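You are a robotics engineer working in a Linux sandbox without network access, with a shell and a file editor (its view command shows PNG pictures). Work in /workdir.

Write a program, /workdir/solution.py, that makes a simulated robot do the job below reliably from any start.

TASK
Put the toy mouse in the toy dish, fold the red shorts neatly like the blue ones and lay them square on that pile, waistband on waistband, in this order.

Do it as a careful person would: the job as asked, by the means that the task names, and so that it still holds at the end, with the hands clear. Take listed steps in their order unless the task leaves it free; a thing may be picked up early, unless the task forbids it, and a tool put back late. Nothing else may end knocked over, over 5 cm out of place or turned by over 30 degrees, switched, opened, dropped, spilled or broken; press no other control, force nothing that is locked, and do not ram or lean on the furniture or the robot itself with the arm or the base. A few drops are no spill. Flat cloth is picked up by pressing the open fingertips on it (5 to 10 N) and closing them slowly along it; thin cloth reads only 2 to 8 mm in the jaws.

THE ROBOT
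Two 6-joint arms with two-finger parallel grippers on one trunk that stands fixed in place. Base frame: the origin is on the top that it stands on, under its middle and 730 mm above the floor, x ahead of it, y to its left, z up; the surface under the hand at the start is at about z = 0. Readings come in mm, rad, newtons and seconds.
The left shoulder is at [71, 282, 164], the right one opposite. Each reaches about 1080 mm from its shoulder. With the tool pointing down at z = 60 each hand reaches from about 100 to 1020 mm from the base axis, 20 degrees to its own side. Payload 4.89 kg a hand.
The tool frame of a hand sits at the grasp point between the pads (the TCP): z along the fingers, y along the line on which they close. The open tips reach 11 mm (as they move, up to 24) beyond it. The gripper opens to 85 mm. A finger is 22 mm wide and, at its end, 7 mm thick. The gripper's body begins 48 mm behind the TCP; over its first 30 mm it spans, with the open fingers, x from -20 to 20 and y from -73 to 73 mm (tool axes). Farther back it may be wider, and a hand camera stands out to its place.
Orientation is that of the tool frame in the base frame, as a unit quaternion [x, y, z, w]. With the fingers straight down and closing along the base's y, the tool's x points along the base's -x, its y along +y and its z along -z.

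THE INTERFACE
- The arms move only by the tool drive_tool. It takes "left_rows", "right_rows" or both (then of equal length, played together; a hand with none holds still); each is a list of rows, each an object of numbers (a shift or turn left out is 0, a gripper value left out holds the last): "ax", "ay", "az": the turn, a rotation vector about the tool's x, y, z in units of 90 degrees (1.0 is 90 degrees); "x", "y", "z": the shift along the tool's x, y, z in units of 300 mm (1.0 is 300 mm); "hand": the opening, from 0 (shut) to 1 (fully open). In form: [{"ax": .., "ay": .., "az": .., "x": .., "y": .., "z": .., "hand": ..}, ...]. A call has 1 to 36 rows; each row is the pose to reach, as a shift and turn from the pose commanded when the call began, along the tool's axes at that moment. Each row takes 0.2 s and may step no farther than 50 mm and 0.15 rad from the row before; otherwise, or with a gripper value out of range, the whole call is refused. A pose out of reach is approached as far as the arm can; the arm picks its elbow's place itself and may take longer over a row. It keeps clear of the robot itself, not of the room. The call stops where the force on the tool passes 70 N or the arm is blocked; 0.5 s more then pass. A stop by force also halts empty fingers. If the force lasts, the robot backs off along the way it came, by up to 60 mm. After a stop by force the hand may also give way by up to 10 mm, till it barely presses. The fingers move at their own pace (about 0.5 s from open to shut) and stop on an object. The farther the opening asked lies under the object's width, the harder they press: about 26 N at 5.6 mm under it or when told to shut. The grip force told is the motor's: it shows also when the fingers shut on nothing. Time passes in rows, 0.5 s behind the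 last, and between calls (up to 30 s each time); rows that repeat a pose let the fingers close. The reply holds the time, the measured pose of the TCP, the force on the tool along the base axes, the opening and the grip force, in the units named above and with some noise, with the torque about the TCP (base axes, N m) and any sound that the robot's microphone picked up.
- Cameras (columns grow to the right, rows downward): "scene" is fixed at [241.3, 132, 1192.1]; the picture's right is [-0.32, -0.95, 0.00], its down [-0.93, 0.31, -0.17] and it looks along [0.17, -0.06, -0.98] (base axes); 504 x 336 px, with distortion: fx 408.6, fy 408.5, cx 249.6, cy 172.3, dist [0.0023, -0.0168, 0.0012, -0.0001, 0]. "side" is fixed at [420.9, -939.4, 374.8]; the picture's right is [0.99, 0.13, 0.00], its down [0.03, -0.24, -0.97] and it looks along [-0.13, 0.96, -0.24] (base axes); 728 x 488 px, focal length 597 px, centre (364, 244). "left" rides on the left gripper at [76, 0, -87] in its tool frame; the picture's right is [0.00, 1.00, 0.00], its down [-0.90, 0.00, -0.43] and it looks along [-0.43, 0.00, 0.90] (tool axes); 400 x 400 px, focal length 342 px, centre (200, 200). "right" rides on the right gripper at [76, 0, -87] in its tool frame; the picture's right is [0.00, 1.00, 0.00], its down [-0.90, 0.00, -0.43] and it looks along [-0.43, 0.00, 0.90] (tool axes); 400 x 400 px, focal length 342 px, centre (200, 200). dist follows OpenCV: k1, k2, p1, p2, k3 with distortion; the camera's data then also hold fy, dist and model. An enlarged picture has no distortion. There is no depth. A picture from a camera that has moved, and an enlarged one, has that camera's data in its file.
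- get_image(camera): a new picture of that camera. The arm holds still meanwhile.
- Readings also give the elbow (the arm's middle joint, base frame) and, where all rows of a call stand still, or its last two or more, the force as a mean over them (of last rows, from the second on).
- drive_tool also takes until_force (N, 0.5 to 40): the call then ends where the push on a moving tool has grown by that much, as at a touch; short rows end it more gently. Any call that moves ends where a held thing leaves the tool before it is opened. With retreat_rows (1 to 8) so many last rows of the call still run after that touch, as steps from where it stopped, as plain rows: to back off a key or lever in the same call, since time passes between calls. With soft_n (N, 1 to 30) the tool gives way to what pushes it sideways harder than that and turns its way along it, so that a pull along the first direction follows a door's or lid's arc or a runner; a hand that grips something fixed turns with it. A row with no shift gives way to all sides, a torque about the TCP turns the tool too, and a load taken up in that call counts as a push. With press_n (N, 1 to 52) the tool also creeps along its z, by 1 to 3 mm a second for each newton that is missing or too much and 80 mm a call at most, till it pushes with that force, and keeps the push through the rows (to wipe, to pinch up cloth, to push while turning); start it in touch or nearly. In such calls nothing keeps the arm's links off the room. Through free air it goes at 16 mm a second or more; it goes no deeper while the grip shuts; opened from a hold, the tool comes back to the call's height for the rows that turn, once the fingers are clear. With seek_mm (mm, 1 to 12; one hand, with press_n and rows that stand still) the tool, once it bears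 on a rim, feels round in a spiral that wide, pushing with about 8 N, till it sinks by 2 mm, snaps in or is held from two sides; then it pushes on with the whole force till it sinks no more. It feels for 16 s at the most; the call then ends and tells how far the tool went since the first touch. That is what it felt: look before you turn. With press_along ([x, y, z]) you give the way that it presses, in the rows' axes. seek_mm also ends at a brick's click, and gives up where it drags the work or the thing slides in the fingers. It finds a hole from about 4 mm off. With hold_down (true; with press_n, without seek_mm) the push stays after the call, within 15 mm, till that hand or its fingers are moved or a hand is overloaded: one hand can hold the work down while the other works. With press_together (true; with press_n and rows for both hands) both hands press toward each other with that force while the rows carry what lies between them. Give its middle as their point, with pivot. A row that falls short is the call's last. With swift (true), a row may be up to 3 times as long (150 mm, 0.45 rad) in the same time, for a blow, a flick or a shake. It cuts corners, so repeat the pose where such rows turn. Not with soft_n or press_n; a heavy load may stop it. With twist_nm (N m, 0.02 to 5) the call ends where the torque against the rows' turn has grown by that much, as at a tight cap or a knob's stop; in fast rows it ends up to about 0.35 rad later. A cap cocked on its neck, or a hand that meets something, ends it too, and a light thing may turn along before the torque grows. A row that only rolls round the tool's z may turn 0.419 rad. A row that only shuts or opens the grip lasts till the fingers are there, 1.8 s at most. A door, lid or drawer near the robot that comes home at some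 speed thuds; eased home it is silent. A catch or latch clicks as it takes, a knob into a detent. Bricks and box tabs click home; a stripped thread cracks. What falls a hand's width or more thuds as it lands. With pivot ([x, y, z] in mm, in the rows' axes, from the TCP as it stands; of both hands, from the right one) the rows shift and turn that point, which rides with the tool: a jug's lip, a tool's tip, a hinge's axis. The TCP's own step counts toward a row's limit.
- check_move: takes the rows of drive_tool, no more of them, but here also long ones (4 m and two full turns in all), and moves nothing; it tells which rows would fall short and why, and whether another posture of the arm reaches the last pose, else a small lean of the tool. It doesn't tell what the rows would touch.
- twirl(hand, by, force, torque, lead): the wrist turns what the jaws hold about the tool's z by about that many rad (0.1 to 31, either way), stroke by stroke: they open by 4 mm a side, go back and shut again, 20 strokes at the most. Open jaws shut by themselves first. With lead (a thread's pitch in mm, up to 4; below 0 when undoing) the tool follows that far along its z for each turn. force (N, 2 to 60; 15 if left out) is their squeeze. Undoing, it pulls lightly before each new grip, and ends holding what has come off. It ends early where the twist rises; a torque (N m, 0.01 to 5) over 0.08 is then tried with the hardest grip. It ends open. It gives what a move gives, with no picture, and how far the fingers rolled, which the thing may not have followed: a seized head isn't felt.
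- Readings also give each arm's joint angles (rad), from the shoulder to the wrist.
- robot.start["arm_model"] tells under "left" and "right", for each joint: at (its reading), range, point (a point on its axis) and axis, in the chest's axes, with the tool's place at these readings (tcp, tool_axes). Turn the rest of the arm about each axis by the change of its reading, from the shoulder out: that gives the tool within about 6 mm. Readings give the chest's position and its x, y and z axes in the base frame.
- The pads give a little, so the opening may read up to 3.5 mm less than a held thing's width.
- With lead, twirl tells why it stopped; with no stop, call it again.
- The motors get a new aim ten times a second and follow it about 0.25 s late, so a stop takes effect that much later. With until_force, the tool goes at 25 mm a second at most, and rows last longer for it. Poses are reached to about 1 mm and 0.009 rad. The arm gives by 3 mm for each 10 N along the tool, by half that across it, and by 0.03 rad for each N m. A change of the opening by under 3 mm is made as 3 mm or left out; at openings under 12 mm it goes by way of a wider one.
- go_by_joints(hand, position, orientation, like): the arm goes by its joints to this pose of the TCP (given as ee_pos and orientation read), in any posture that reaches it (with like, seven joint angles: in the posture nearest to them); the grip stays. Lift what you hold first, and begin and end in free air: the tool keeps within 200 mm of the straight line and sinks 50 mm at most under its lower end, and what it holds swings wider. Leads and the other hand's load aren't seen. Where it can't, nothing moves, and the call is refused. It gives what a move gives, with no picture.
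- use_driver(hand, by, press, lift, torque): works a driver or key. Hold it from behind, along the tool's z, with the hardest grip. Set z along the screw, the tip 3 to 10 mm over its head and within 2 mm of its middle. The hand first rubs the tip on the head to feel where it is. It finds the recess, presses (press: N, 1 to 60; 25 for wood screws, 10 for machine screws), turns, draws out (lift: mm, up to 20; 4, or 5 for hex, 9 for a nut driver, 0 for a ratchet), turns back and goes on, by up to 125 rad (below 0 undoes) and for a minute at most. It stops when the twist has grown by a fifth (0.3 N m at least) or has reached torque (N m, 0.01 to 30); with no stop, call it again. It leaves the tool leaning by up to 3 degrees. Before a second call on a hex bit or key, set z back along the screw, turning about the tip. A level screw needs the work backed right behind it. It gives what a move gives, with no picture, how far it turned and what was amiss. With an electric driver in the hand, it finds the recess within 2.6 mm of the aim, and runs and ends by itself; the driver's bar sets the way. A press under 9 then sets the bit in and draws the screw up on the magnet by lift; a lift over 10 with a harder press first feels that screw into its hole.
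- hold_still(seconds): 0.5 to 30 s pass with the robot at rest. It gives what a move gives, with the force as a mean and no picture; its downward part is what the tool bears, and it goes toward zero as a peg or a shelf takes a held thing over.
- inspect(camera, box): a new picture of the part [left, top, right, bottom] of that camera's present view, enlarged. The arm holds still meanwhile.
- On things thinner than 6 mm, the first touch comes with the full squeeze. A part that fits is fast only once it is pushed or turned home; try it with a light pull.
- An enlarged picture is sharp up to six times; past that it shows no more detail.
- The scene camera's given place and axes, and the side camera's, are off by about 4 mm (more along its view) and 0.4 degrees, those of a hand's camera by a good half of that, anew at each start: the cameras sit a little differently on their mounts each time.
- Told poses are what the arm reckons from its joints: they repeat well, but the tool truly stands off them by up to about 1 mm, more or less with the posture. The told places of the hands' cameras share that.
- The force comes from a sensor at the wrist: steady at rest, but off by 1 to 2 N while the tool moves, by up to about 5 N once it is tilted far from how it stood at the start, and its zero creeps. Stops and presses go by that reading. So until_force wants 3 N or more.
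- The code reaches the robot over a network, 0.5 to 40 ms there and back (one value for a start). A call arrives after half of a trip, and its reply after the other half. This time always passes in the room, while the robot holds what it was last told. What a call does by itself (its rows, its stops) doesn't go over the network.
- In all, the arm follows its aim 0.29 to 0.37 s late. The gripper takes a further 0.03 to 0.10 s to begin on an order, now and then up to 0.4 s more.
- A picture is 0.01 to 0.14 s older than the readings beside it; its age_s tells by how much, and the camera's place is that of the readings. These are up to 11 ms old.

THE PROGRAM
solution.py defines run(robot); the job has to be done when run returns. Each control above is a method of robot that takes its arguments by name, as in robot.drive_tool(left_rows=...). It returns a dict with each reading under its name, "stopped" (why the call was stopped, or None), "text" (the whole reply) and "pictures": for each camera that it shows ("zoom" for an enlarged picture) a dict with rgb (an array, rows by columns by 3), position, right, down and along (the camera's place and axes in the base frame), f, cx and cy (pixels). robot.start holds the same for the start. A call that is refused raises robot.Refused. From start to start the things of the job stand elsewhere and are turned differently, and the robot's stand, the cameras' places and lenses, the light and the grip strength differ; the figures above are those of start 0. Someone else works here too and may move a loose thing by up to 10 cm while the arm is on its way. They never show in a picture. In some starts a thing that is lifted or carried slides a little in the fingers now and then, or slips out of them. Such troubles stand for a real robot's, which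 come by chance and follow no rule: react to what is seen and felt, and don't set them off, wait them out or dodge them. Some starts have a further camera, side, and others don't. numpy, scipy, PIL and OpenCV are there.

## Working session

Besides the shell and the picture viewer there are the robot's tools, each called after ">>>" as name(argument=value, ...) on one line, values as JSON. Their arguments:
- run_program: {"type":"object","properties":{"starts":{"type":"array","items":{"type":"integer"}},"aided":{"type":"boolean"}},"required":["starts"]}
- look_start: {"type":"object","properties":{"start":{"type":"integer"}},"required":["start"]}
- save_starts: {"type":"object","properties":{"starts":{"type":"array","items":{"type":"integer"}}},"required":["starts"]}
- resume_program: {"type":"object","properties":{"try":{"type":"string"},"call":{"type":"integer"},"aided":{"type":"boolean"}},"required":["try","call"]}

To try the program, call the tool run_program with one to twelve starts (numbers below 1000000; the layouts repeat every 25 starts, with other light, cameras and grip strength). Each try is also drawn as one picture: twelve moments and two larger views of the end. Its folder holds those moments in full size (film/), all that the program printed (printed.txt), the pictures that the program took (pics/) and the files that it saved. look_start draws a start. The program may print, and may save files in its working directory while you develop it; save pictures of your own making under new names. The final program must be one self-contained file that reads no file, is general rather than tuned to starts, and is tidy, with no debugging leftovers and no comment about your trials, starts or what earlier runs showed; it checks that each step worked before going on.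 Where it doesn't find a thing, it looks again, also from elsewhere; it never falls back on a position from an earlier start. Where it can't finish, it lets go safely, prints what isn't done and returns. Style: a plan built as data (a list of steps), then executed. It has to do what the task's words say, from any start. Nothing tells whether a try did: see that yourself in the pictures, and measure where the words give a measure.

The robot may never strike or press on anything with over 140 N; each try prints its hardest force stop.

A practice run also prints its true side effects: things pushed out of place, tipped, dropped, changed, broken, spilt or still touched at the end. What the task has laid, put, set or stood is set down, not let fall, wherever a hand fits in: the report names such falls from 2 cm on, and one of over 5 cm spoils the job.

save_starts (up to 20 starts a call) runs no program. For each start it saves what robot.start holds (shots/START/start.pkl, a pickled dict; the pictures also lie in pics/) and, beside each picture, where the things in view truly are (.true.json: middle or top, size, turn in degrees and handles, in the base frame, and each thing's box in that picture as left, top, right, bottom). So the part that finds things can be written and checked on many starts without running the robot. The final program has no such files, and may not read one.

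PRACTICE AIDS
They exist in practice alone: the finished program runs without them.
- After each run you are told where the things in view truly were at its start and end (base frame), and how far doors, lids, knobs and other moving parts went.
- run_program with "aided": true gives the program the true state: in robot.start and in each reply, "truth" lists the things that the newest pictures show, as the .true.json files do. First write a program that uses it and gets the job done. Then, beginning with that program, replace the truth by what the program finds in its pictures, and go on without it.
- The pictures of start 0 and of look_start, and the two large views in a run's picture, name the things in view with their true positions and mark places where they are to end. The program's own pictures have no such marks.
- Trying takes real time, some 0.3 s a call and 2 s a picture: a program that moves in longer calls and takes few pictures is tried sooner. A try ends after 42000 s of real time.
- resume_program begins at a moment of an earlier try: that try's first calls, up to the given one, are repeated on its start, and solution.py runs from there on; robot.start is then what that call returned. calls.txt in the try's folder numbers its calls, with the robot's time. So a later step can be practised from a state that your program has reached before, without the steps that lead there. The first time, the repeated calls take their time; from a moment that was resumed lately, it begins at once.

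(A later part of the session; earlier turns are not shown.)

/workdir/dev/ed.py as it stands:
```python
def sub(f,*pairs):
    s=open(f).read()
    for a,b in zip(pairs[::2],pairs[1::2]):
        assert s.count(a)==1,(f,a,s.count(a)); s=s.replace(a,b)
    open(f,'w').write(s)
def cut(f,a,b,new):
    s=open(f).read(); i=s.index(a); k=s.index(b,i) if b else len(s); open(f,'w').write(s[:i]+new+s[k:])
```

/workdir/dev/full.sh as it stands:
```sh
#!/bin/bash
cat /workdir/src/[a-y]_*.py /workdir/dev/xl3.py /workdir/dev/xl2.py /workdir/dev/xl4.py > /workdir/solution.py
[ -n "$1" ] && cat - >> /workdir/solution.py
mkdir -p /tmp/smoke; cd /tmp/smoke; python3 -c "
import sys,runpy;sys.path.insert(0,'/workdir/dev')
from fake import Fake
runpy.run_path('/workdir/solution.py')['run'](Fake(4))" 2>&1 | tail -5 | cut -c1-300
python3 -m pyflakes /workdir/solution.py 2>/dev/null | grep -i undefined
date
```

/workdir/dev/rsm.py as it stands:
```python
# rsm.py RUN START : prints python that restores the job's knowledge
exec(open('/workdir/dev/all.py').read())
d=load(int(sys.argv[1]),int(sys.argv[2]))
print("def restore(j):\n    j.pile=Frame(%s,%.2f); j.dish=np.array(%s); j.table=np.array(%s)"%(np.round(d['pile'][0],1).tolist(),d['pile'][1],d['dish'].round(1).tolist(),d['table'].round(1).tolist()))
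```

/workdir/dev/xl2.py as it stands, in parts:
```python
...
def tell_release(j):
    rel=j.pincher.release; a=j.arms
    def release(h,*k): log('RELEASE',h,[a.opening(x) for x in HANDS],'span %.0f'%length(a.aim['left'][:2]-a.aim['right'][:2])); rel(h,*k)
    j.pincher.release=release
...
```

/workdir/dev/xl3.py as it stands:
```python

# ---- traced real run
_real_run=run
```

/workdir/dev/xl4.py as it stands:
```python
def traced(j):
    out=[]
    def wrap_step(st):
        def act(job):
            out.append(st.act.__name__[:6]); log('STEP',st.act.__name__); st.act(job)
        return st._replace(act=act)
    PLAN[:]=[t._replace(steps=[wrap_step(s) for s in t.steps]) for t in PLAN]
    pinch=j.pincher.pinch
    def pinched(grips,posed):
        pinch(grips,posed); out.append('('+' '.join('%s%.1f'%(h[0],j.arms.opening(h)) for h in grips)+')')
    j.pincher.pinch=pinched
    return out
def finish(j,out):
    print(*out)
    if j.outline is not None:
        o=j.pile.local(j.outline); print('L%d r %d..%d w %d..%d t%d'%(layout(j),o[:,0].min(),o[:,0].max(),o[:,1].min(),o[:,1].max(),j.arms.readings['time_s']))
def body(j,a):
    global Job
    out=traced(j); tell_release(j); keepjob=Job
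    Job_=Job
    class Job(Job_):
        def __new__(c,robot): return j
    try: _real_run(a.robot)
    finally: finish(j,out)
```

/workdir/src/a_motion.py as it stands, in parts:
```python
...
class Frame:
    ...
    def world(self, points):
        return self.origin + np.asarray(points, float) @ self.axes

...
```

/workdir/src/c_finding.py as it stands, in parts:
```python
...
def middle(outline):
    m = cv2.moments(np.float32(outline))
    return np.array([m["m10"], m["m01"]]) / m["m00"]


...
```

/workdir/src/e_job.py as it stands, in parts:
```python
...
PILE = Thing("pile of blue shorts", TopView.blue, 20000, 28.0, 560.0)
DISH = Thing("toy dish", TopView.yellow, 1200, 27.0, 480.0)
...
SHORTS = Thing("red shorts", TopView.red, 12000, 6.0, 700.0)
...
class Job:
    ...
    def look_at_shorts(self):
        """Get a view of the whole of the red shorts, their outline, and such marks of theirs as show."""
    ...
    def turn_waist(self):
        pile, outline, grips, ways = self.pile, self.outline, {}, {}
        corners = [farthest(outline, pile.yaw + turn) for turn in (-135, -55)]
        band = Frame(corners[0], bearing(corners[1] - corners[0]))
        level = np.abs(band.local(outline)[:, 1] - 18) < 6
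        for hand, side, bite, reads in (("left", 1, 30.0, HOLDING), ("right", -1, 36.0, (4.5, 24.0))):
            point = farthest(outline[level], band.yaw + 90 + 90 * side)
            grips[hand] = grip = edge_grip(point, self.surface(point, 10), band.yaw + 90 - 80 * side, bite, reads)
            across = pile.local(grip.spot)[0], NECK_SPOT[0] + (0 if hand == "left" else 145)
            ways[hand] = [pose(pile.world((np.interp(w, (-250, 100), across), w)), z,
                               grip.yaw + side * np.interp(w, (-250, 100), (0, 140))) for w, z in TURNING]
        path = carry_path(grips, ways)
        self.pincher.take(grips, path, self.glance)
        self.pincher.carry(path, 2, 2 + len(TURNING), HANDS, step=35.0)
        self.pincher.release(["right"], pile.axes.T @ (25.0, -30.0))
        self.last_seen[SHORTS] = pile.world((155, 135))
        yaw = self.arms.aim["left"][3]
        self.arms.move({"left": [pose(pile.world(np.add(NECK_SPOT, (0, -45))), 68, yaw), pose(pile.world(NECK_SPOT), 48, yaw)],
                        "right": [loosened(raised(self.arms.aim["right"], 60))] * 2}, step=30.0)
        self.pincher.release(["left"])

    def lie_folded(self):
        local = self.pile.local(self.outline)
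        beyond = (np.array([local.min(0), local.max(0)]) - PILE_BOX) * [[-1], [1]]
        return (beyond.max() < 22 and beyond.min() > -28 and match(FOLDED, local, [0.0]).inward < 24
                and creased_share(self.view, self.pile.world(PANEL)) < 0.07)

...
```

View /workdir/v/a.png

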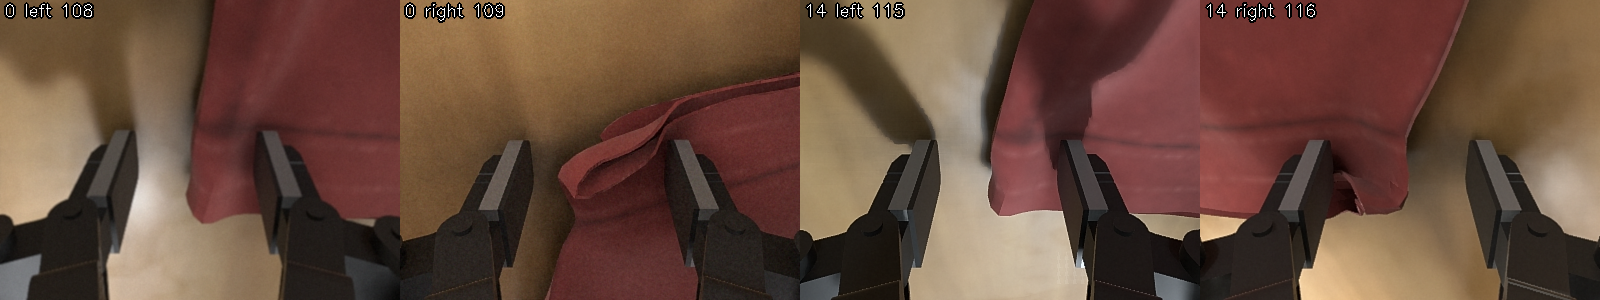

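```bash
cd /workdir && for d in runs/03[0-26]_start*; do echo -n "${d:5} "; grep -E "turn_waist" $d/log.txt | grep -E "pinch<|carry<" | grep -oE " o[0-9.]+" | tr -d 'o\n' | awk '{for(i=1;i<=NF;i+=2) if($(i+1)<12) printf "(%s %s) ",$i,$(i+1)}'; grep -B1000 -m1 "turn_waist" $d/log.txt | grep "^red" | tail -1 | sed -E 's/, /,/g; s/red: own \[\[[^]]*\],\[[^]]*\],//; s/top.*//' | tr -d '\n'; echo -n " => "; grep "^red" $d/log.txt | tail -1 | sed -E 's/, /,/g; s/red: own \[\[[^]]*\],\[[^]]*\],//; s/open.*//'; done
```

```text
030_start0  => [349,-139,25],[285,-457,25]] neck [297,-317,13] top 42.0 
030_start12 (2.9 2.9) (2.9 2.9) [163,-245,58],[150,-289,1]] neck [35,-151,2]  => [37,97,33],[163,231,46]] neck [18,138,68] top 82.0 
030_start2  => [-32,-111,5],[-67,-258,2]] neck [16,-156,2] top 108.0 
030_start20  => [523,-57,25],[511,-371,17]] neck [496,-243,14] top 59.0 
030_start3 (6.7 2.8) (5.9 2.8) [192,-231,28],[134,-175,1]] neck [37,-134,23]  => [151,171,51],[41,107,87]] neck [-19,214,27] top 88.0 
030_start5 (5.3 8.7) (4.0 5.6) [171,-313,35],[169,-353,3]] neck [6,-296,14]  => [199,240,33],[186,261,46]] neck [44,254,45] top 77.0 
030_start8 (3.3 3.5) (3.3 4.0) [166,-248,57],[148,-298,1]] neck [32,-159,3]  => [37,104,36],[162,229,47]] neck [13,145,71] top 82.0 
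030_start9 (6.8 3.1) (7.1 3.1) [179,-206,59],[137,-247,2]] neck [37,-124,6]  => [94,115,38],[133,131,88]] neck [19,34,67] top 99.0 
031_start0 (7.9 4.3) (7.9 4.0) [189,-268,10],[154,-216,3]] neck [0,-286,14]  => [202,193,41],[171,132,76]] neck [39,240,47] top 107.0 
031_start12 (2.9 7.2) (2.9 7.2) [182,-272,34],[163,-257,1]] neck [-6,-274,20]  => [199,234,35],[175,192,51]] neck [28,248,44] top 65.0 
031_start2  => [-31,-110,4],[-67,-259,2]] neck [17,-156,2] top 110.0 
031_start20 (2.9 2.9) (2.9 2.9) [192,-268,8],[167,-257,1]] neck [5,-295,21]  => [136,150,42],[130,110,70]] neck [28,246,64] top 127.0 
031_start3 (3.6 6.7) (0.0 5.6) [183,-265,38],[155,-259,1]] neck [-6,-267,22]  => [171,-267,40],[156,-256,1]] neck [-1,-269,17] top 57.0 
031_start5  => [158,-269,1],[-105,-124,11]] neck [29,-213,12] top 49.0 
031_start8 (3.3 6.8) (3.3 5.3) [184,-265,44],[163,-260,1]] neck [-1,-258,23]  => [201,232,33],[181,217,56]] neck [21,245,50] top 70.0 
031_start9 (3.7 2.8) (3.1 2.8) [182,-280,10],[177,-256,1]] neck [-9,-298,6]  => [136,133,46],[48,52,60]] neck [41,240,47] top 103.0 
032_start0 (5.3 4.0) (4.0 4.0) [192,-244,22],[173,-291,2]] neck [1,-241,18]  => [127,141,37],[186,224,52]] neck [34,280,54] top 97.0 
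032_start1 (4.5 6.4) (3.8 5.1) [189,-258,33],[176,-237,1]] neck [4,-248,22]  => [197,290,14],[178,251,59]] neck [25,283,52] top 69.0 
032_start14 (5.1 3.2) (4.4 3.2) [200,-256,26],[158,-298,3]] neck [9,-244,29]  => [123,129,36],[176,235,44]] neck [22,273,59] top 90.0 
032_start16 (4.8 3.6) (4.8 3.1) [192,-253,25],[162,-297,5]] neck [0,-242,21]  => [111,135,36],[187,222,44]] neck [32,276,56] top 84.0 
032_start2  => [-32,-111,4],[-68,-258,2]] neck [16,-156,2] top 109.0 
032_start20 (5.6 3.2) (5.1 3.5) [203,-259,18],[177,-237,2]] neck [17,-236,23]  => [179,231,33],[127,146,75]] neck [22,286,57] top 89.0 
032_start22 (5.2 7.1) (4.8 6.9) [179,-261,36],[184,-251,1]] neck [9,-256,16]  => [181,280,23],[189,245,49]] neck [23,269,52] top 71.0 
032_start5 (5.3 7.1) (4.3 7.1) [189,-237,38],[175,-231,2]] neck [5,-241,20]  => [198,283,17],[173,257,54]] neck [23,296,53] top 72.0 
032_start7 (2.7 3.7) (2.7 3.7) [204,-238,7],[177,-192,5]] neck [12,-242,18]  => [188,225,34],[143,161,66]] neck [24,265,46] top 109.0 
032_start9 (2.8 6.5) (3.1 6.5) [183,-248,32],[179,-236,1]] neck [5,-250,19]  => [187,271,36],[180,232,56]] neck [24,272,46] top 72.0 
036_start0 (5.0 4.0) [205,-234,36],[178,-234,1]] neck [15,-240,24]  => [203,277,38],[175,249,52]] neck [17,274,44] top 68.0 
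036_start14 (4.4 4.0) [183,-246,33],[155,-240,1]] neck [-7,-242,18]  => [198,239,33],[117,124,75]] neck [28,268,54] top 86.0 
```

```bash
cd /workdir && sed -n '104,116p' runs/036_start14/calls.txt | cut -c1-100; grep -E "^1(0[5-9]|1[0-2]) " runs/036_start14/log.txt | cut -c1-60;  grep -E "release<release<hang" runs/036_start0/log.txt | cut -c1-60
cat > dev/res.sh <<'E'
#!/bin/bash
# res.sh RUN START <<'E' def exp(j,a): ... E
{ python3 /workdir/dev/rsm.py $1 $2; cat; cat <<'F'
def body(j,a):
    restore(j); out=traced(j); tell_release(j); j.last_seen[PILE]=j.pile.world((150,130)); j.last_seen[SHORTS]=j.pile.world((150,0)); j.last_seen[DISH]=middle(j.dish)
    try: exp(j,a)
    finally: finish(j,out)
F
} | /workdir/dev/full.sh x | tail -2
E
chmod +x dev/res.sh
python3 - <<'E'
exec(open('/workdir/dev/ed.py').read())
sub('/workdir/src/e_job.py','("right", -1, 36.0,','("right", -1, 50.0,')
E
dev/res.sh 36 14 <<'E'
def exp(j,a):
    j.look_at_shorts(); j.turn_waist(); j.look_at_shorts(); print(j.lie_folded())
E
```

```text
104 158.2 s drive_tool
105 159.7 s drive_tool
106 163.2 s drive_tool
107 170.2 s drive_tool
108 171.2 s drive_tool
109 172.6 s drive_tool
110 177.3 s drive_tool
111 178.2 s drive_tool
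112 178.2 s get_image
113 185.2 s drive_tool
114 186.5 s drive_tool
115 186.5 s get_image
116 186.6 s get_image
105 t159.7(749) pinch<pinched<take  | l [354, 335, 25, 36, 0
106 t163.2(782) carry<hang_and_lay<drape  | l [516, 373, 353
107 t170.2(858) hang_and_lay<drape<act  | l [645, 463, 45, -
108 t171.2(871) grip<release<release  | l [644, 464, 45, -58
109 t172.6(884) release<release<hang_and_lay  | l [645, 464,
110 t177.3(888) travel<look<seek  | l [495, 244, 565, -50, 2
111 t178.2(889) grip<look<seek  | l [495, 244, 565, -50, 20,
112 t178.2(889) picture<wrapped<look  | l [495, 244, 565, -5
63 t99.3(505) release<release<hang_and_lay  | l [716, 42, 85
102 t167.1(777) release<release<hang_and_lay  | l [735, 437,
real 1 s
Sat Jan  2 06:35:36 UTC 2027
```

>>> resume_program(try="036_start14", call=111, aided=true)

```text
start 14: the program ran to its end; ended at 215 s after 22 calls; force stops 0; side effects: none; picture: runs/037_start14/film.png
truly, at the start (base frame, mm): toy mouse middle [694.0, 326.0, 45.0], turned 69.0 degrees; toy dish top [276.0, -254.0, 4.0], turned 19.0 degrees; red shorts middle [323.0, 151.0, 34.0], its own corners (two of the hem, then the upper outer ends) [[355.0, 117.0, 1.0], [419.0, 231.0, 1.0], [331.0, 287.0, 5.0], [228.0, 178.0, 2.0]], the middle of its top edge [347.0, 225.0, 1.0], 18% lying open; folded blue shorts middle [671.0, 360.0, 24.0], turned -54.0 degrees; folded blue shorts middle [660.0, 346.0, 8.0], turned -57.0 degrees
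truly, at the end (base frame, mm): toy mouse middle [276.0, -256.0, 17.0], turned -161.0 degrees; toy dish top [276.0, -254.0, 4.0], turned 19.0 degrees; red shorts middle [645.0, 360.0, 43.0], its own corners (two of the hem, then the upper outer ends) [[794.0, 269.0, 33.0], [796.0, 275.0, 49.0], [791.0, 386.0, 40.0], [753.0, 397.0, 52.0]], the middle of its top edge [695.0, 543.0, 45.0], 29% lying open
True
(l5.1 r6.5)
L14 r -4..319 w -12..265 t214
real 946 s
```

```bash
cd /workdir && dev/full.sh | tail -1
```

```text
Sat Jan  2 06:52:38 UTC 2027
```

>>> run_program(starts=[2,3,4,6,7,10,11,13,15,16,17,18], aided=true)

```text
start 2: the program ran to its end; ended at 265 s after 181 calls; force stops 0; side effects: none; picture: runs/038_start2/film.png
truly, at the start (base frame, mm): toy mouse middle [659.0, 310.0, 45.0], turned 81.0 degrees; toy dish top [103.0, -188.0, 4.0], turned 58.0 degrees; red shorts middle [276.0, 151.0, 34.0], its own corners (two of the hem, then the upper outer ends) [[299.0, 111.0, 1.0], [388.0, 206.0, 1.0], [316.0, 281.0, 5.0], [191.0, 199.0, 2.0]], the middle of its top edge [317.0, 217.0, 1.0], 18% lying open; folded blue shorts middle [630.0, 338.0, 24.0], turned -43.0 degrees; folded blue shorts middle [627.0, 316.0, 8.0], turned -45.0 degrees
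truly, at the end (base frame, mm): toy mouse middle [97.0, -191.0, 17.0], turned -121.0 degrees; toy dish top [103.0, -188.0, 4.0], turned 58.0 degrees; red shorts middle [520.0, 250.0, 17.0], its own corners (two of the hem, then the upper outer ends) [[222.0, 266.0, 2.0], [530.0, 586.0, 13.0], [797.0, 232.0, 19.0], [543.0, -14.0, 19.0]], the middle of its top edge [673.0, 93.0, 5.0], 87% lying open
Could not lay the shorts leg on leg across the pile: the pile of blue shorts was not found.
Could not lay the shorts leg on leg across the pile: the pile of blue shorts was not found.
Stopped: it did not work to lay the shorts leg on leg across the pile.
Not done: fold the red shorts onto the pile.
move_m open_u (l4.0) spread (l4.8 r4.0) close_ (l2.8) drape drape
L2 r -111..369 w -258..270 t264
real 1224 s

start 3: the program ran to its end; ended at 213 s after 133 calls; force stops 0; side effects: none; picture: runs/038_start3/film.png
truly, at the start (base frame, mm): toy mouse middle [753.0, 433.0, 45.0], turned 77.0 degrees; toy dish top [334.0, -218.0, 4.0], turned 53.0 degrees; red shorts middle [375.0, 217.0, 34.0], its own corners (two of the hem, then the upper outer ends) [[393.0, 174.0, 1.0], [493.0, 257.0, 1.0], [431.0, 341.0, 5.0], [296.0, 276.0, 2.0]], the middle of its top edge [424.0, 277.0, 1.0], 18% lying open; folded blue shorts middle [725.0, 463.0, 24.0], turned -47.0 degrees; folded blue shorts middle [719.0, 441.0, 8.0], turned -49.0 degrees; toy dish middle [334.0, -218.0, 15.0], turned 53.0 degrees
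truly, at the end (base frame, mm): toy mouse middle [334.0, -213.0, 17.0], turned -128.0 degrees; toy dish top [334.0, -218.0, 4.0], turned 53.0 degrees; red shorts middle [705.0, 471.0, 42.0], its own corners (two of the hem, then the upper outer ends) [[859.0, 401.0, 34.0], [858.0, 396.0, 41.0], [844.0, 518.0, 35.0], [813.0, 525.0, 59.0]], the middle of its top edge [731.0, 657.0, 48.0], 29% lying open
move_m open_u (l3.9) spread (l9.2 r3.9) close_ (l3.1) drape (l3.9 r8.4) (r5.9) turn_w (l5.3 r7.6)
L3 r -7..312 w 0..279 t212
real 1913 s

start 4: the program ran to its end; ended at 244 s after 157 calls; force stops 0; side effects: none; picture: runs/038_start4/film.png
truly, at the start (base frame, mm): toy mouse middle [399.0, 373.0, 45.0], turned 126.0 degrees; toy dish top [469.0, -388.0, 4.0], turned 86.0 degrees; red shorts middle [326.0, -19.0, 34.0], its own corners (two of the hem, then the upper outer ends) [[372.0, -13.0, 1.0], [321.0, 106.0, 1.0], [223.0, 70.0, 5.0], [247.0, -77.0, 2.0]], the middle of its top edge [281.0, 46.0, 1.0], 18% lying open; folded blue shorts middle [358.0, 372.0, 24.0], turned 2.0 degrees; folded blue shorts middle [372.0, 354.0, 8.0], turned 0.0 degrees; toy dish middle [469.0, -388.0, 15.0], turned 86.0 degrees
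truly, at the end (base frame, mm): toy mouse middle [468.0, -381.0, 17.0], turned -94.0 degrees; toy dish top [469.0, -388.0, 4.0], turned 86.0 degrees; red shorts middle [345.0, 364.0, 45.0], its own corners (two of the hem, then the upper outer ends) [[461.0, 449.0, 47.0], [498.0, 434.0, 43.0], [399.0, 510.0, 38.0], [365.0, 474.0, 52.0]], the middle of its top edge [215.0, 507.0, 44.0], 29% lying open; toy dish middle [469.0, -388.0, 15.0], turned 86.0 degrees
Could not turn the waist over onto the legs: a move ended short (stopped in row 6 (left hand): the held thing left the tool; the commanded pose is now the measured one).
move_m open_u (l6.4) spread (l4.3 r4.1) close_ (l8.4) drape (l5.6 r7.1) turn_w (l5.2 r4.3) (r7.6) turn_w (l7.6 r8.0)
L4 r 7..317 w 6..281 t244
real 2198 s

start 6: the program ran to its end; ended at 248 s after 159 calls; force stops 0; side effects: none; picture: runs/038_start6/film.png
truly, at the start (base frame, mm): toy mouse middle [761.0, 269.0, 45.0], turned 74.0 degrees; toy dish top [299.0, -300.0, 4.0], turned 53.0 degrees; red shorts middle [366.0, 142.0, 34.0], its own corners (two of the hem, then the upper outer ends) [[390.0, 102.0, 1.0], [476.0, 200.0, 1.0], [403.0, 273.0, 5.0], [279.0, 189.0, 2.0]], the middle of its top edge [405.0, 210.0, 1.0], 18% lying open; folded blue shorts middle [736.0, 301.0, 24.0], turned -50.0 degrees; folded blue shorts middle [725.0, 283.0, 8.0], turned -53.0 degrees
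truly, at the end (base frame, mm): toy mouse middle [299.0, -298.0, 17.0], turned -142.0 degrees; toy dish top [299.0, -300.0, 4.0], turned 53.0 degrees; red shorts middle [547.0, 252.0, 23.0], its own corners (two of the hem, then the upper outer ends) [[722.0, 282.0, 35.0], [733.0, 267.0, 40.0], [648.0, 371.0, 35.0], [461.0, 239.0, 29.0]], the middle of its top edge [487.0, 415.0, 13.0], 28% lying open
Stopped: it did not work to bring both waist corners into view.
Not done: fold the red shorts onto the pile.
move_m open_u (l4.8) spread (l4.5 r3.6) close_ (l2.4) drape (l3.9 r9.6) (r9.3) (r6.3) turn_w (l7.2 r9.6) open_u (l6.3)
L6 r -93..253 w -185..119 t248
real 2250 s

start 7: the program ran to its end; ended at 229 s after 152 calls; force stops 0; side effects: none; picture: runs/038_start7/film.png
truly, at the start (base frame, mm): toy mouse middle [779.0, 299.0, 45.0], turned 83.0 degrees; toy dish top [285.0, -175.0, 4.0], turned 74.0 degrees; red shorts middle [364.0, 177.0, 34.0], its own corners (two of the hem, then the upper outer ends) [[382.0, 134.0, 1.0], [481.0, 219.0, 1.0], [419.0, 302.0, 5.0], [284.0, 235.0, 2.0]], the middle of its top edge [412.0, 238.0, 1.0], 18% lying open; folded blue shorts middle [748.0, 327.0, 24.0], turned -41.0 degrees; folded blue shorts middle [745.0, 306.0, 8.0], turned -43.0 degrees; toy dish middle [285.0, -175.0, 15.0], turned 74.0 degrees
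truly, at the end (base frame, mm): toy mouse middle [288.0, -175.0, 17.0], turned -105.0 degrees; toy dish top [285.0, -175.0, 4.0], turned 74.0 degrees; red shorts middle [677.0, 187.0, 31.0], its own corners (two of the hem, then the upper outer ends) [[840.0, 160.0, 6.0], [766.0, 71.0, 2.0], [806.0, 165.0, 52.0], [736.0, 162.0, 59.0]], the middle of its top edge [765.0, 330.0, 53.0], 27% lying open
Stopped: it did not work to bring both waist corners into view.
Not done: fold the red shorts onto the pile.
move_m open_u (l4.4) spread (l4.4 r4.1) close_ (l3.1) drape (l4.1 r8.5) (r8.2) (r6.5) turn_w (l5.1 r7.5) open_u (l4.4)
L7 r 28..348 w -164..156 t228
real 2234 s

start 10: the program ran to its end; ended at 238 s after 149 calls; force stops 0; side effects: none; picture: runs/038_start10/film.png
truly, at the start (base frame, mm): toy mouse middle [556.0, 373.0, 45.0], turned 116.0 degrees; toy dish top [636.0, -444.0, 4.0], turned 83.0 degrees; red shorts middle [360.0, 6.0, 34.0], its own corners (two of the hem, then the upper outer ends) [[406.0, -4.0, 1.0], [396.0, 126.0, 1.0], [292.0, 124.0, 5.0], [267.0, -24.0, 2.0]], the middle of its top edge [340.0, 82.0, 1.0], 18% lying open; folded blue shorts middle [516.0, 379.0, 24.0], turned -8.0 degrees; folded blue shorts middle [518.0, 361.0, 8.0], turned -10.0 degrees; toy dish middle [636.0, -444.0, 15.0], turned 83.0 degrees
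truly, at the end (base frame, mm): toy mouse middle [634.0, -442.0, 17.0], turned -96.0 degrees; toy dish top [636.0, -444.0, 4.0], turned 83.0 degrees; red shorts middle [448.0, 213.0, 24.0], its own corners (two of the hem, then the upper outer ends) [[605.0, 419.0, 46.0], [641.0, 397.0, 46.0], [364.0, 190.0, 13.0], [403.0, 128.0, 30.0]], the middle of its top edge [319.0, 40.0, 49.0], 41% lying open
Could not turn the waist over onto the legs: no clear way for the arms.
Could not turn the waist over onto the legs: a move ended short (out of reach).
Could not bring both waist corners into view: no waist corner shows.
Stopped: a move ended short (out of reach).
Not done: fold the red shorts onto the pile.
move_m open_u (l2.3) spread (l4.0 r4.8) close_ (l2.7) drape (l4.0 r6.7) turn_w (l4.4 r4.4) turn_w (l5.2 r5.2) open_u
L10 r -12..285 w -259..199 t238
real 2064 s

start 11: the program ran to its end; ended at 202 s after 126 calls; force stops 0; side effects: none; picture: runs/038_start11/film.png
truly, at the start (base frame, mm): toy mouse middle [776.0, 382.0, 45.0], turned 81.0 degrees; toy dish top [282.0, -266.0, 4.0], turned 51.0 degrees; red shorts middle [406.0, 170.0, 34.0], its own corners (two of the hem, then the upper outer ends) [[435.0, 134.0, 1.0], [508.0, 242.0, 1.0], [425.0, 305.0, 5.0], [314.0, 204.0, 2.0]], the middle of its top edge [436.0, 242.0, 1.0], 18% lying open; toy dish middle [282.0, -266.0, 15.0], turned 51.0 degrees; folded blue shorts middle [747.0, 411.0, 24.0], turned -43.0 degrees; folded blue shorts middle [744.0, 388.0, 8.0], turned -46.0 degrees
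truly, at the end (base frame, mm): toy mouse middle [285.0, -260.0, 17.0], turned -129.0 degrees; toy dish top [282.0, -266.0, 4.0], turned 51.0 degrees; red shorts middle [711.0, 404.0, 45.0], its own corners (two of the hem, then the upper outer ends) [[876.0, 356.0, 34.0], [870.0, 368.0, 43.0], [846.0, 449.0, 40.0], [818.0, 465.0, 57.0]], the middle of its top edge [717.0, 570.0, 40.0], 27% lying open
move_m open_u (l4.5) spread (l2.9 r7.2) close_ (l2.4) drape (l4.0 r6.7) turn_w (l2.4 r6.4)
L11 r 3..301 w -4..260 t201
real 1750 s

start 13: the program ran to its end; ended at 217 s after 140 calls; force stops 0; side effects: none; picture: runs/038_start13/film.png
truly, at the start (base frame, mm): toy mouse middle [733.0, 312.0, 45.0], turned 75.0 degrees; toy dish top [205.0, -232.0, 4.0], turned 19.0 degrees; red shorts middle [334.0, 111.0, 34.0], its own corners (two of the hem, then the upper outer ends) [[369.0, 80.0, 1.0], [424.0, 198.0, 1.0], [332.0, 247.0, 5.0], [238.0, 131.0, 2.0]], the middle of its top edge [353.0, 187.0, 1.0], 18% lying open; folded blue shorts middle [707.0, 344.0, 24.0], turned -49.0 degrees; folded blue shorts middle [697.0, 324.0, 8.0], turned -52.0 degrees
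truly, at the end (base frame, mm): toy mouse middle [205.0, -233.0, 17.0], turned -160.0 degrees; toy dish top [205.0, -232.0, 4.0], turned 19.0 degrees; red shorts middle [676.0, 349.0, 42.0], its own corners (two of the hem, then the upper outer ends) [[821.0, 275.0, 34.0], [830.0, 257.0, 46.0], [829.0, 404.0, 38.0], [794.0, 401.0, 44.0]], the middle of its top edge [715.0, 532.0, 50.0], 30% lying open
move_m open_u (l3.2) spread (l6.8 r2.9) close_ (l4.0) drape (l4.0 r8.1) (r8.1) (r6.0) turn_w (l4.8 r6.4)
L13 r -19..306 w -13..275 t217
real 2017 s

start 15: the program ran to its end; ended at 200 s after 124 calls; force stops 0; side effects: none; picture: runs/038_start15/film.png
truly, at the start (base frame, mm): toy mouse middle [671.0, 369.0, 45.0], turned 82.0 degrees; toy dish top [270.0, -237.0, 4.0], turned 22.0 degrees; red shorts middle [315.0, 138.0, 34.0], its own corners (two of the hem, then the upper outer ends) [[344.0, 101.0, 1.0], [418.0, 207.0, 1.0], [337.0, 272.0, 5.0], [224.0, 174.0, 2.0]], the middle of its top edge [347.0, 209.0, 1.0], 18% lying open; folded blue shorts middle [641.0, 397.0, 24.0], turned -42.0 degrees; folded blue shorts middle [638.0, 375.0, 8.0], turned -44.0 degrees; toy dish middle [270.0, -237.0, 15.0], turned 22.0 degrees
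truly, at the end (base frame, mm): toy mouse middle [265.0, -240.0, 17.0], turned -158.0 degrees; toy dish top [270.0, -237.0, 4.0], turned 22.0 degrees; red shorts middle [615.0, 398.0, 43.0], its own corners (two of the hem, then the upper outer ends) [[776.0, 344.0, 34.0], [787.0, 333.0, 47.0], [739.0, 480.0, 35.0], [698.0, 474.0, 58.0]], the middle of its top edge [606.0, 593.0, 53.0], 29% lying open
move_m open_u (l2.4) spread (l4.4 r3.6) close_ (l2.4) drape (l4.8 r7.1) turn_w (l4.8 r6.0)
L15 r 0..321 w 0..269 t200
real 1859 s

start 16: the program ran to its end; ended at 254 s after 159 calls; force stops 0; side effects: none; picture: runs/038_start16/film.png
truly, at the start (base frame, mm): toy mouse middle [631.0, 322.0, 45.0], turned 87.0 degrees; toy dish top [251.0, -274.0, 4.0], turned 11.0 degrees; red shorts middle [253.0, 138.0, 34.0], its own corners (two of the hem, then the upper outer ends) [[282.0, 101.0, 1.0], [357.0, 207.0, 1.0], [276.0, 273.0, 5.0], [162.0, 175.0, 2.0]], the middle of its top edge [286.0, 210.0, 1.0], 18% lying open; folded blue shorts middle [598.0, 348.0, 24.0], turned -37.0 degrees; folded blue shorts middle [595.0, 329.0, 8.0], turned -40.0 degrees
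truly, at the end (base frame, mm): toy mouse middle [248.0, -275.0, 17.0], turned -169.0 degrees; toy dish top [251.0, -274.0, 4.0], turned 11.0 degrees; red shorts middle [535.0, 194.0, 26.0], its own corners (two of the hem, then the upper outer ends) [[654.0, 91.0, 2.0], [652.0, 63.0, 13.0], [691.0, 207.0, 38.0], [643.0, 206.0, 52.0]], the middle of its top edge [613.0, 359.0, 53.0], 29% lying open
Stopped: it did not work to bring both waist corners into view.
Not done: fold the red shorts onto the pile.
move_m open_u (l2.7) spread (l6.1 r4.4) close_ (l2.7) drape (l4.8 r8.4) (r7.6) (r6.3) turn_w (l4.8 r7.1) open_u (l6.3)
L16 r 22..372 w -190..161 t254
real 2390 s

start 17: the program ran to its end; ended at 252 s after 151 calls; force stops 0; side effects: none; picture: runs/038_start17/film.png
truly, at the start (base frame, mm): toy mouse middle [748.0, 448.0, 45.0], turned 85.0 degrees; toy dish top [235.0, -236.0, 4.0], turned 53.0 degrees; red shorts middle [422.0, 197.0, 34.0], its own corners (two of the hem, then the upper outer ends) [[455.0, 163.0, 1.0], [518.0, 277.0, 1.0], [430.0, 333.0, 5.0], [328.0, 223.0, 2.0]], the middle of its top edge [447.0, 271.0, 1.0], 18% lying open; folded blue shorts middle [716.0, 475.0, 24.0], turned -38.0 degrees; folded blue shorts middle [712.0, 455.0, 8.0], turned -41.0 degrees; toy dish middle [235.0, -236.0, 15.0], turned 53.0 degrees
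truly, at the end (base frame, mm): toy mouse middle [233.0, -233.0, 17.0], turned -128.0 degrees; toy dish top [235.0, -236.0, 4.0], turned 53.0 degrees; red shorts middle [706.0, 404.0, 40.0], its own corners (two of the hem, then the upper outer ends) [[839.0, 423.0, 34.0], [814.0, 222.0, 10.0], [867.0, 419.0, 38.0], [816.0, 422.0, 59.0]], the middle of its top edge [766.0, 570.0, 47.0], 31% lying open
Stopped: it did not work to bring both waist corners into view.
Not done: fold the red shorts onto the pile.
move_m open_u (l4.5) spread (l8.0 r6.8) close_ (l2.5) drape (l3.5 r3.5) (r4.0) (r3.5) turn_w (l5.2 r5.5) open_u (l3.2)
L17 r 24..403 w -56..245 t251
real 2324 s

start 18: the program ran to its end; ended at 207 s after 123 calls; force stops 0; side effects: none; picture: runs/038_start18/film.png
truly, at the start (base frame, mm): toy mouse middle [421.0, 370.0, 45.0], turned 137.0 degrees; toy dish top [570.0, -410.0, 4.0], turned 78.0 degrees; red shorts middle [310.0, -9.0, 34.0], its own corners (two of the hem, then the upper outer ends) [[355.0, -22.0, 1.0], [353.0, 108.0, 1.0], [249.0, 113.0, 5.0], [215.0, -33.0, 2.0]], the middle of its top edge [294.0, 67.0, 1.0], 18% lying open; toy dish middle [570.0, -410.0, 15.0], turned 78.0 degrees; folded blue shorts middle [381.0, 361.0, 24.0], turned 13.0 degrees; folded blue shorts middle [389.0, 347.0, 8.0], turned 10.0 degrees
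truly, at the end (base frame, mm): toy mouse middle [568.0, -404.0, 17.0], turned -102.0 degrees; toy dish top [570.0, -410.0, 4.0], turned 78.0 degrees; red shorts middle [364.0, 345.0, 43.0], its own corners (two of the hem, then the upper outer ends) [[487.0, 444.0, 34.0], [510.0, 444.0, 38.0], [385.0, 473.0, 33.0], [367.0, 472.0, 62.0]], the middle of its top edge [211.0, 452.0, 57.0], 29% lying open
move_m open_u (l3.3) spread (l4.0 r3.3) close_ (l3.6) drape (l5.3 r5.0) turn_w (l5.0 r5.6)
L18 r -5..313 w 6..271 t207
real 1864 s
```

```bash
cd /workdir && python3 dev/vw.py 38 turn_waist 5
```

```text
(no output)
```

View /workdir/v/a.png

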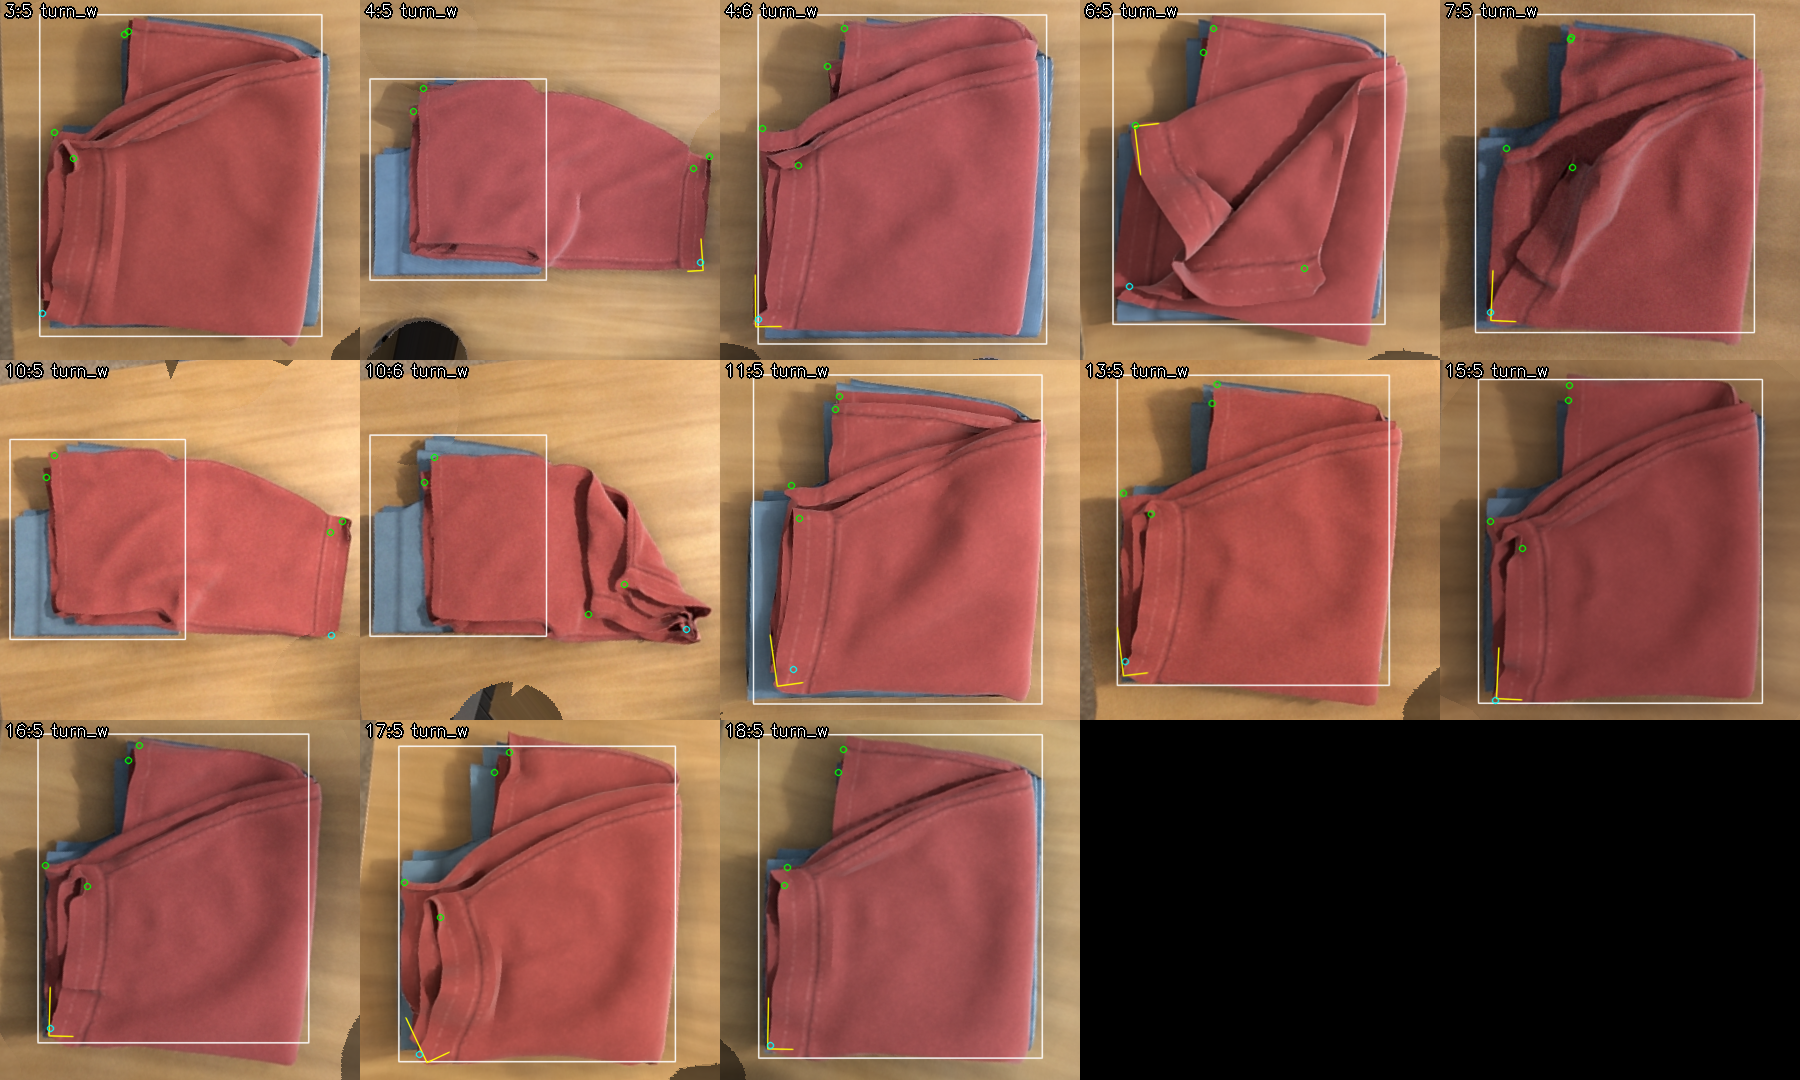

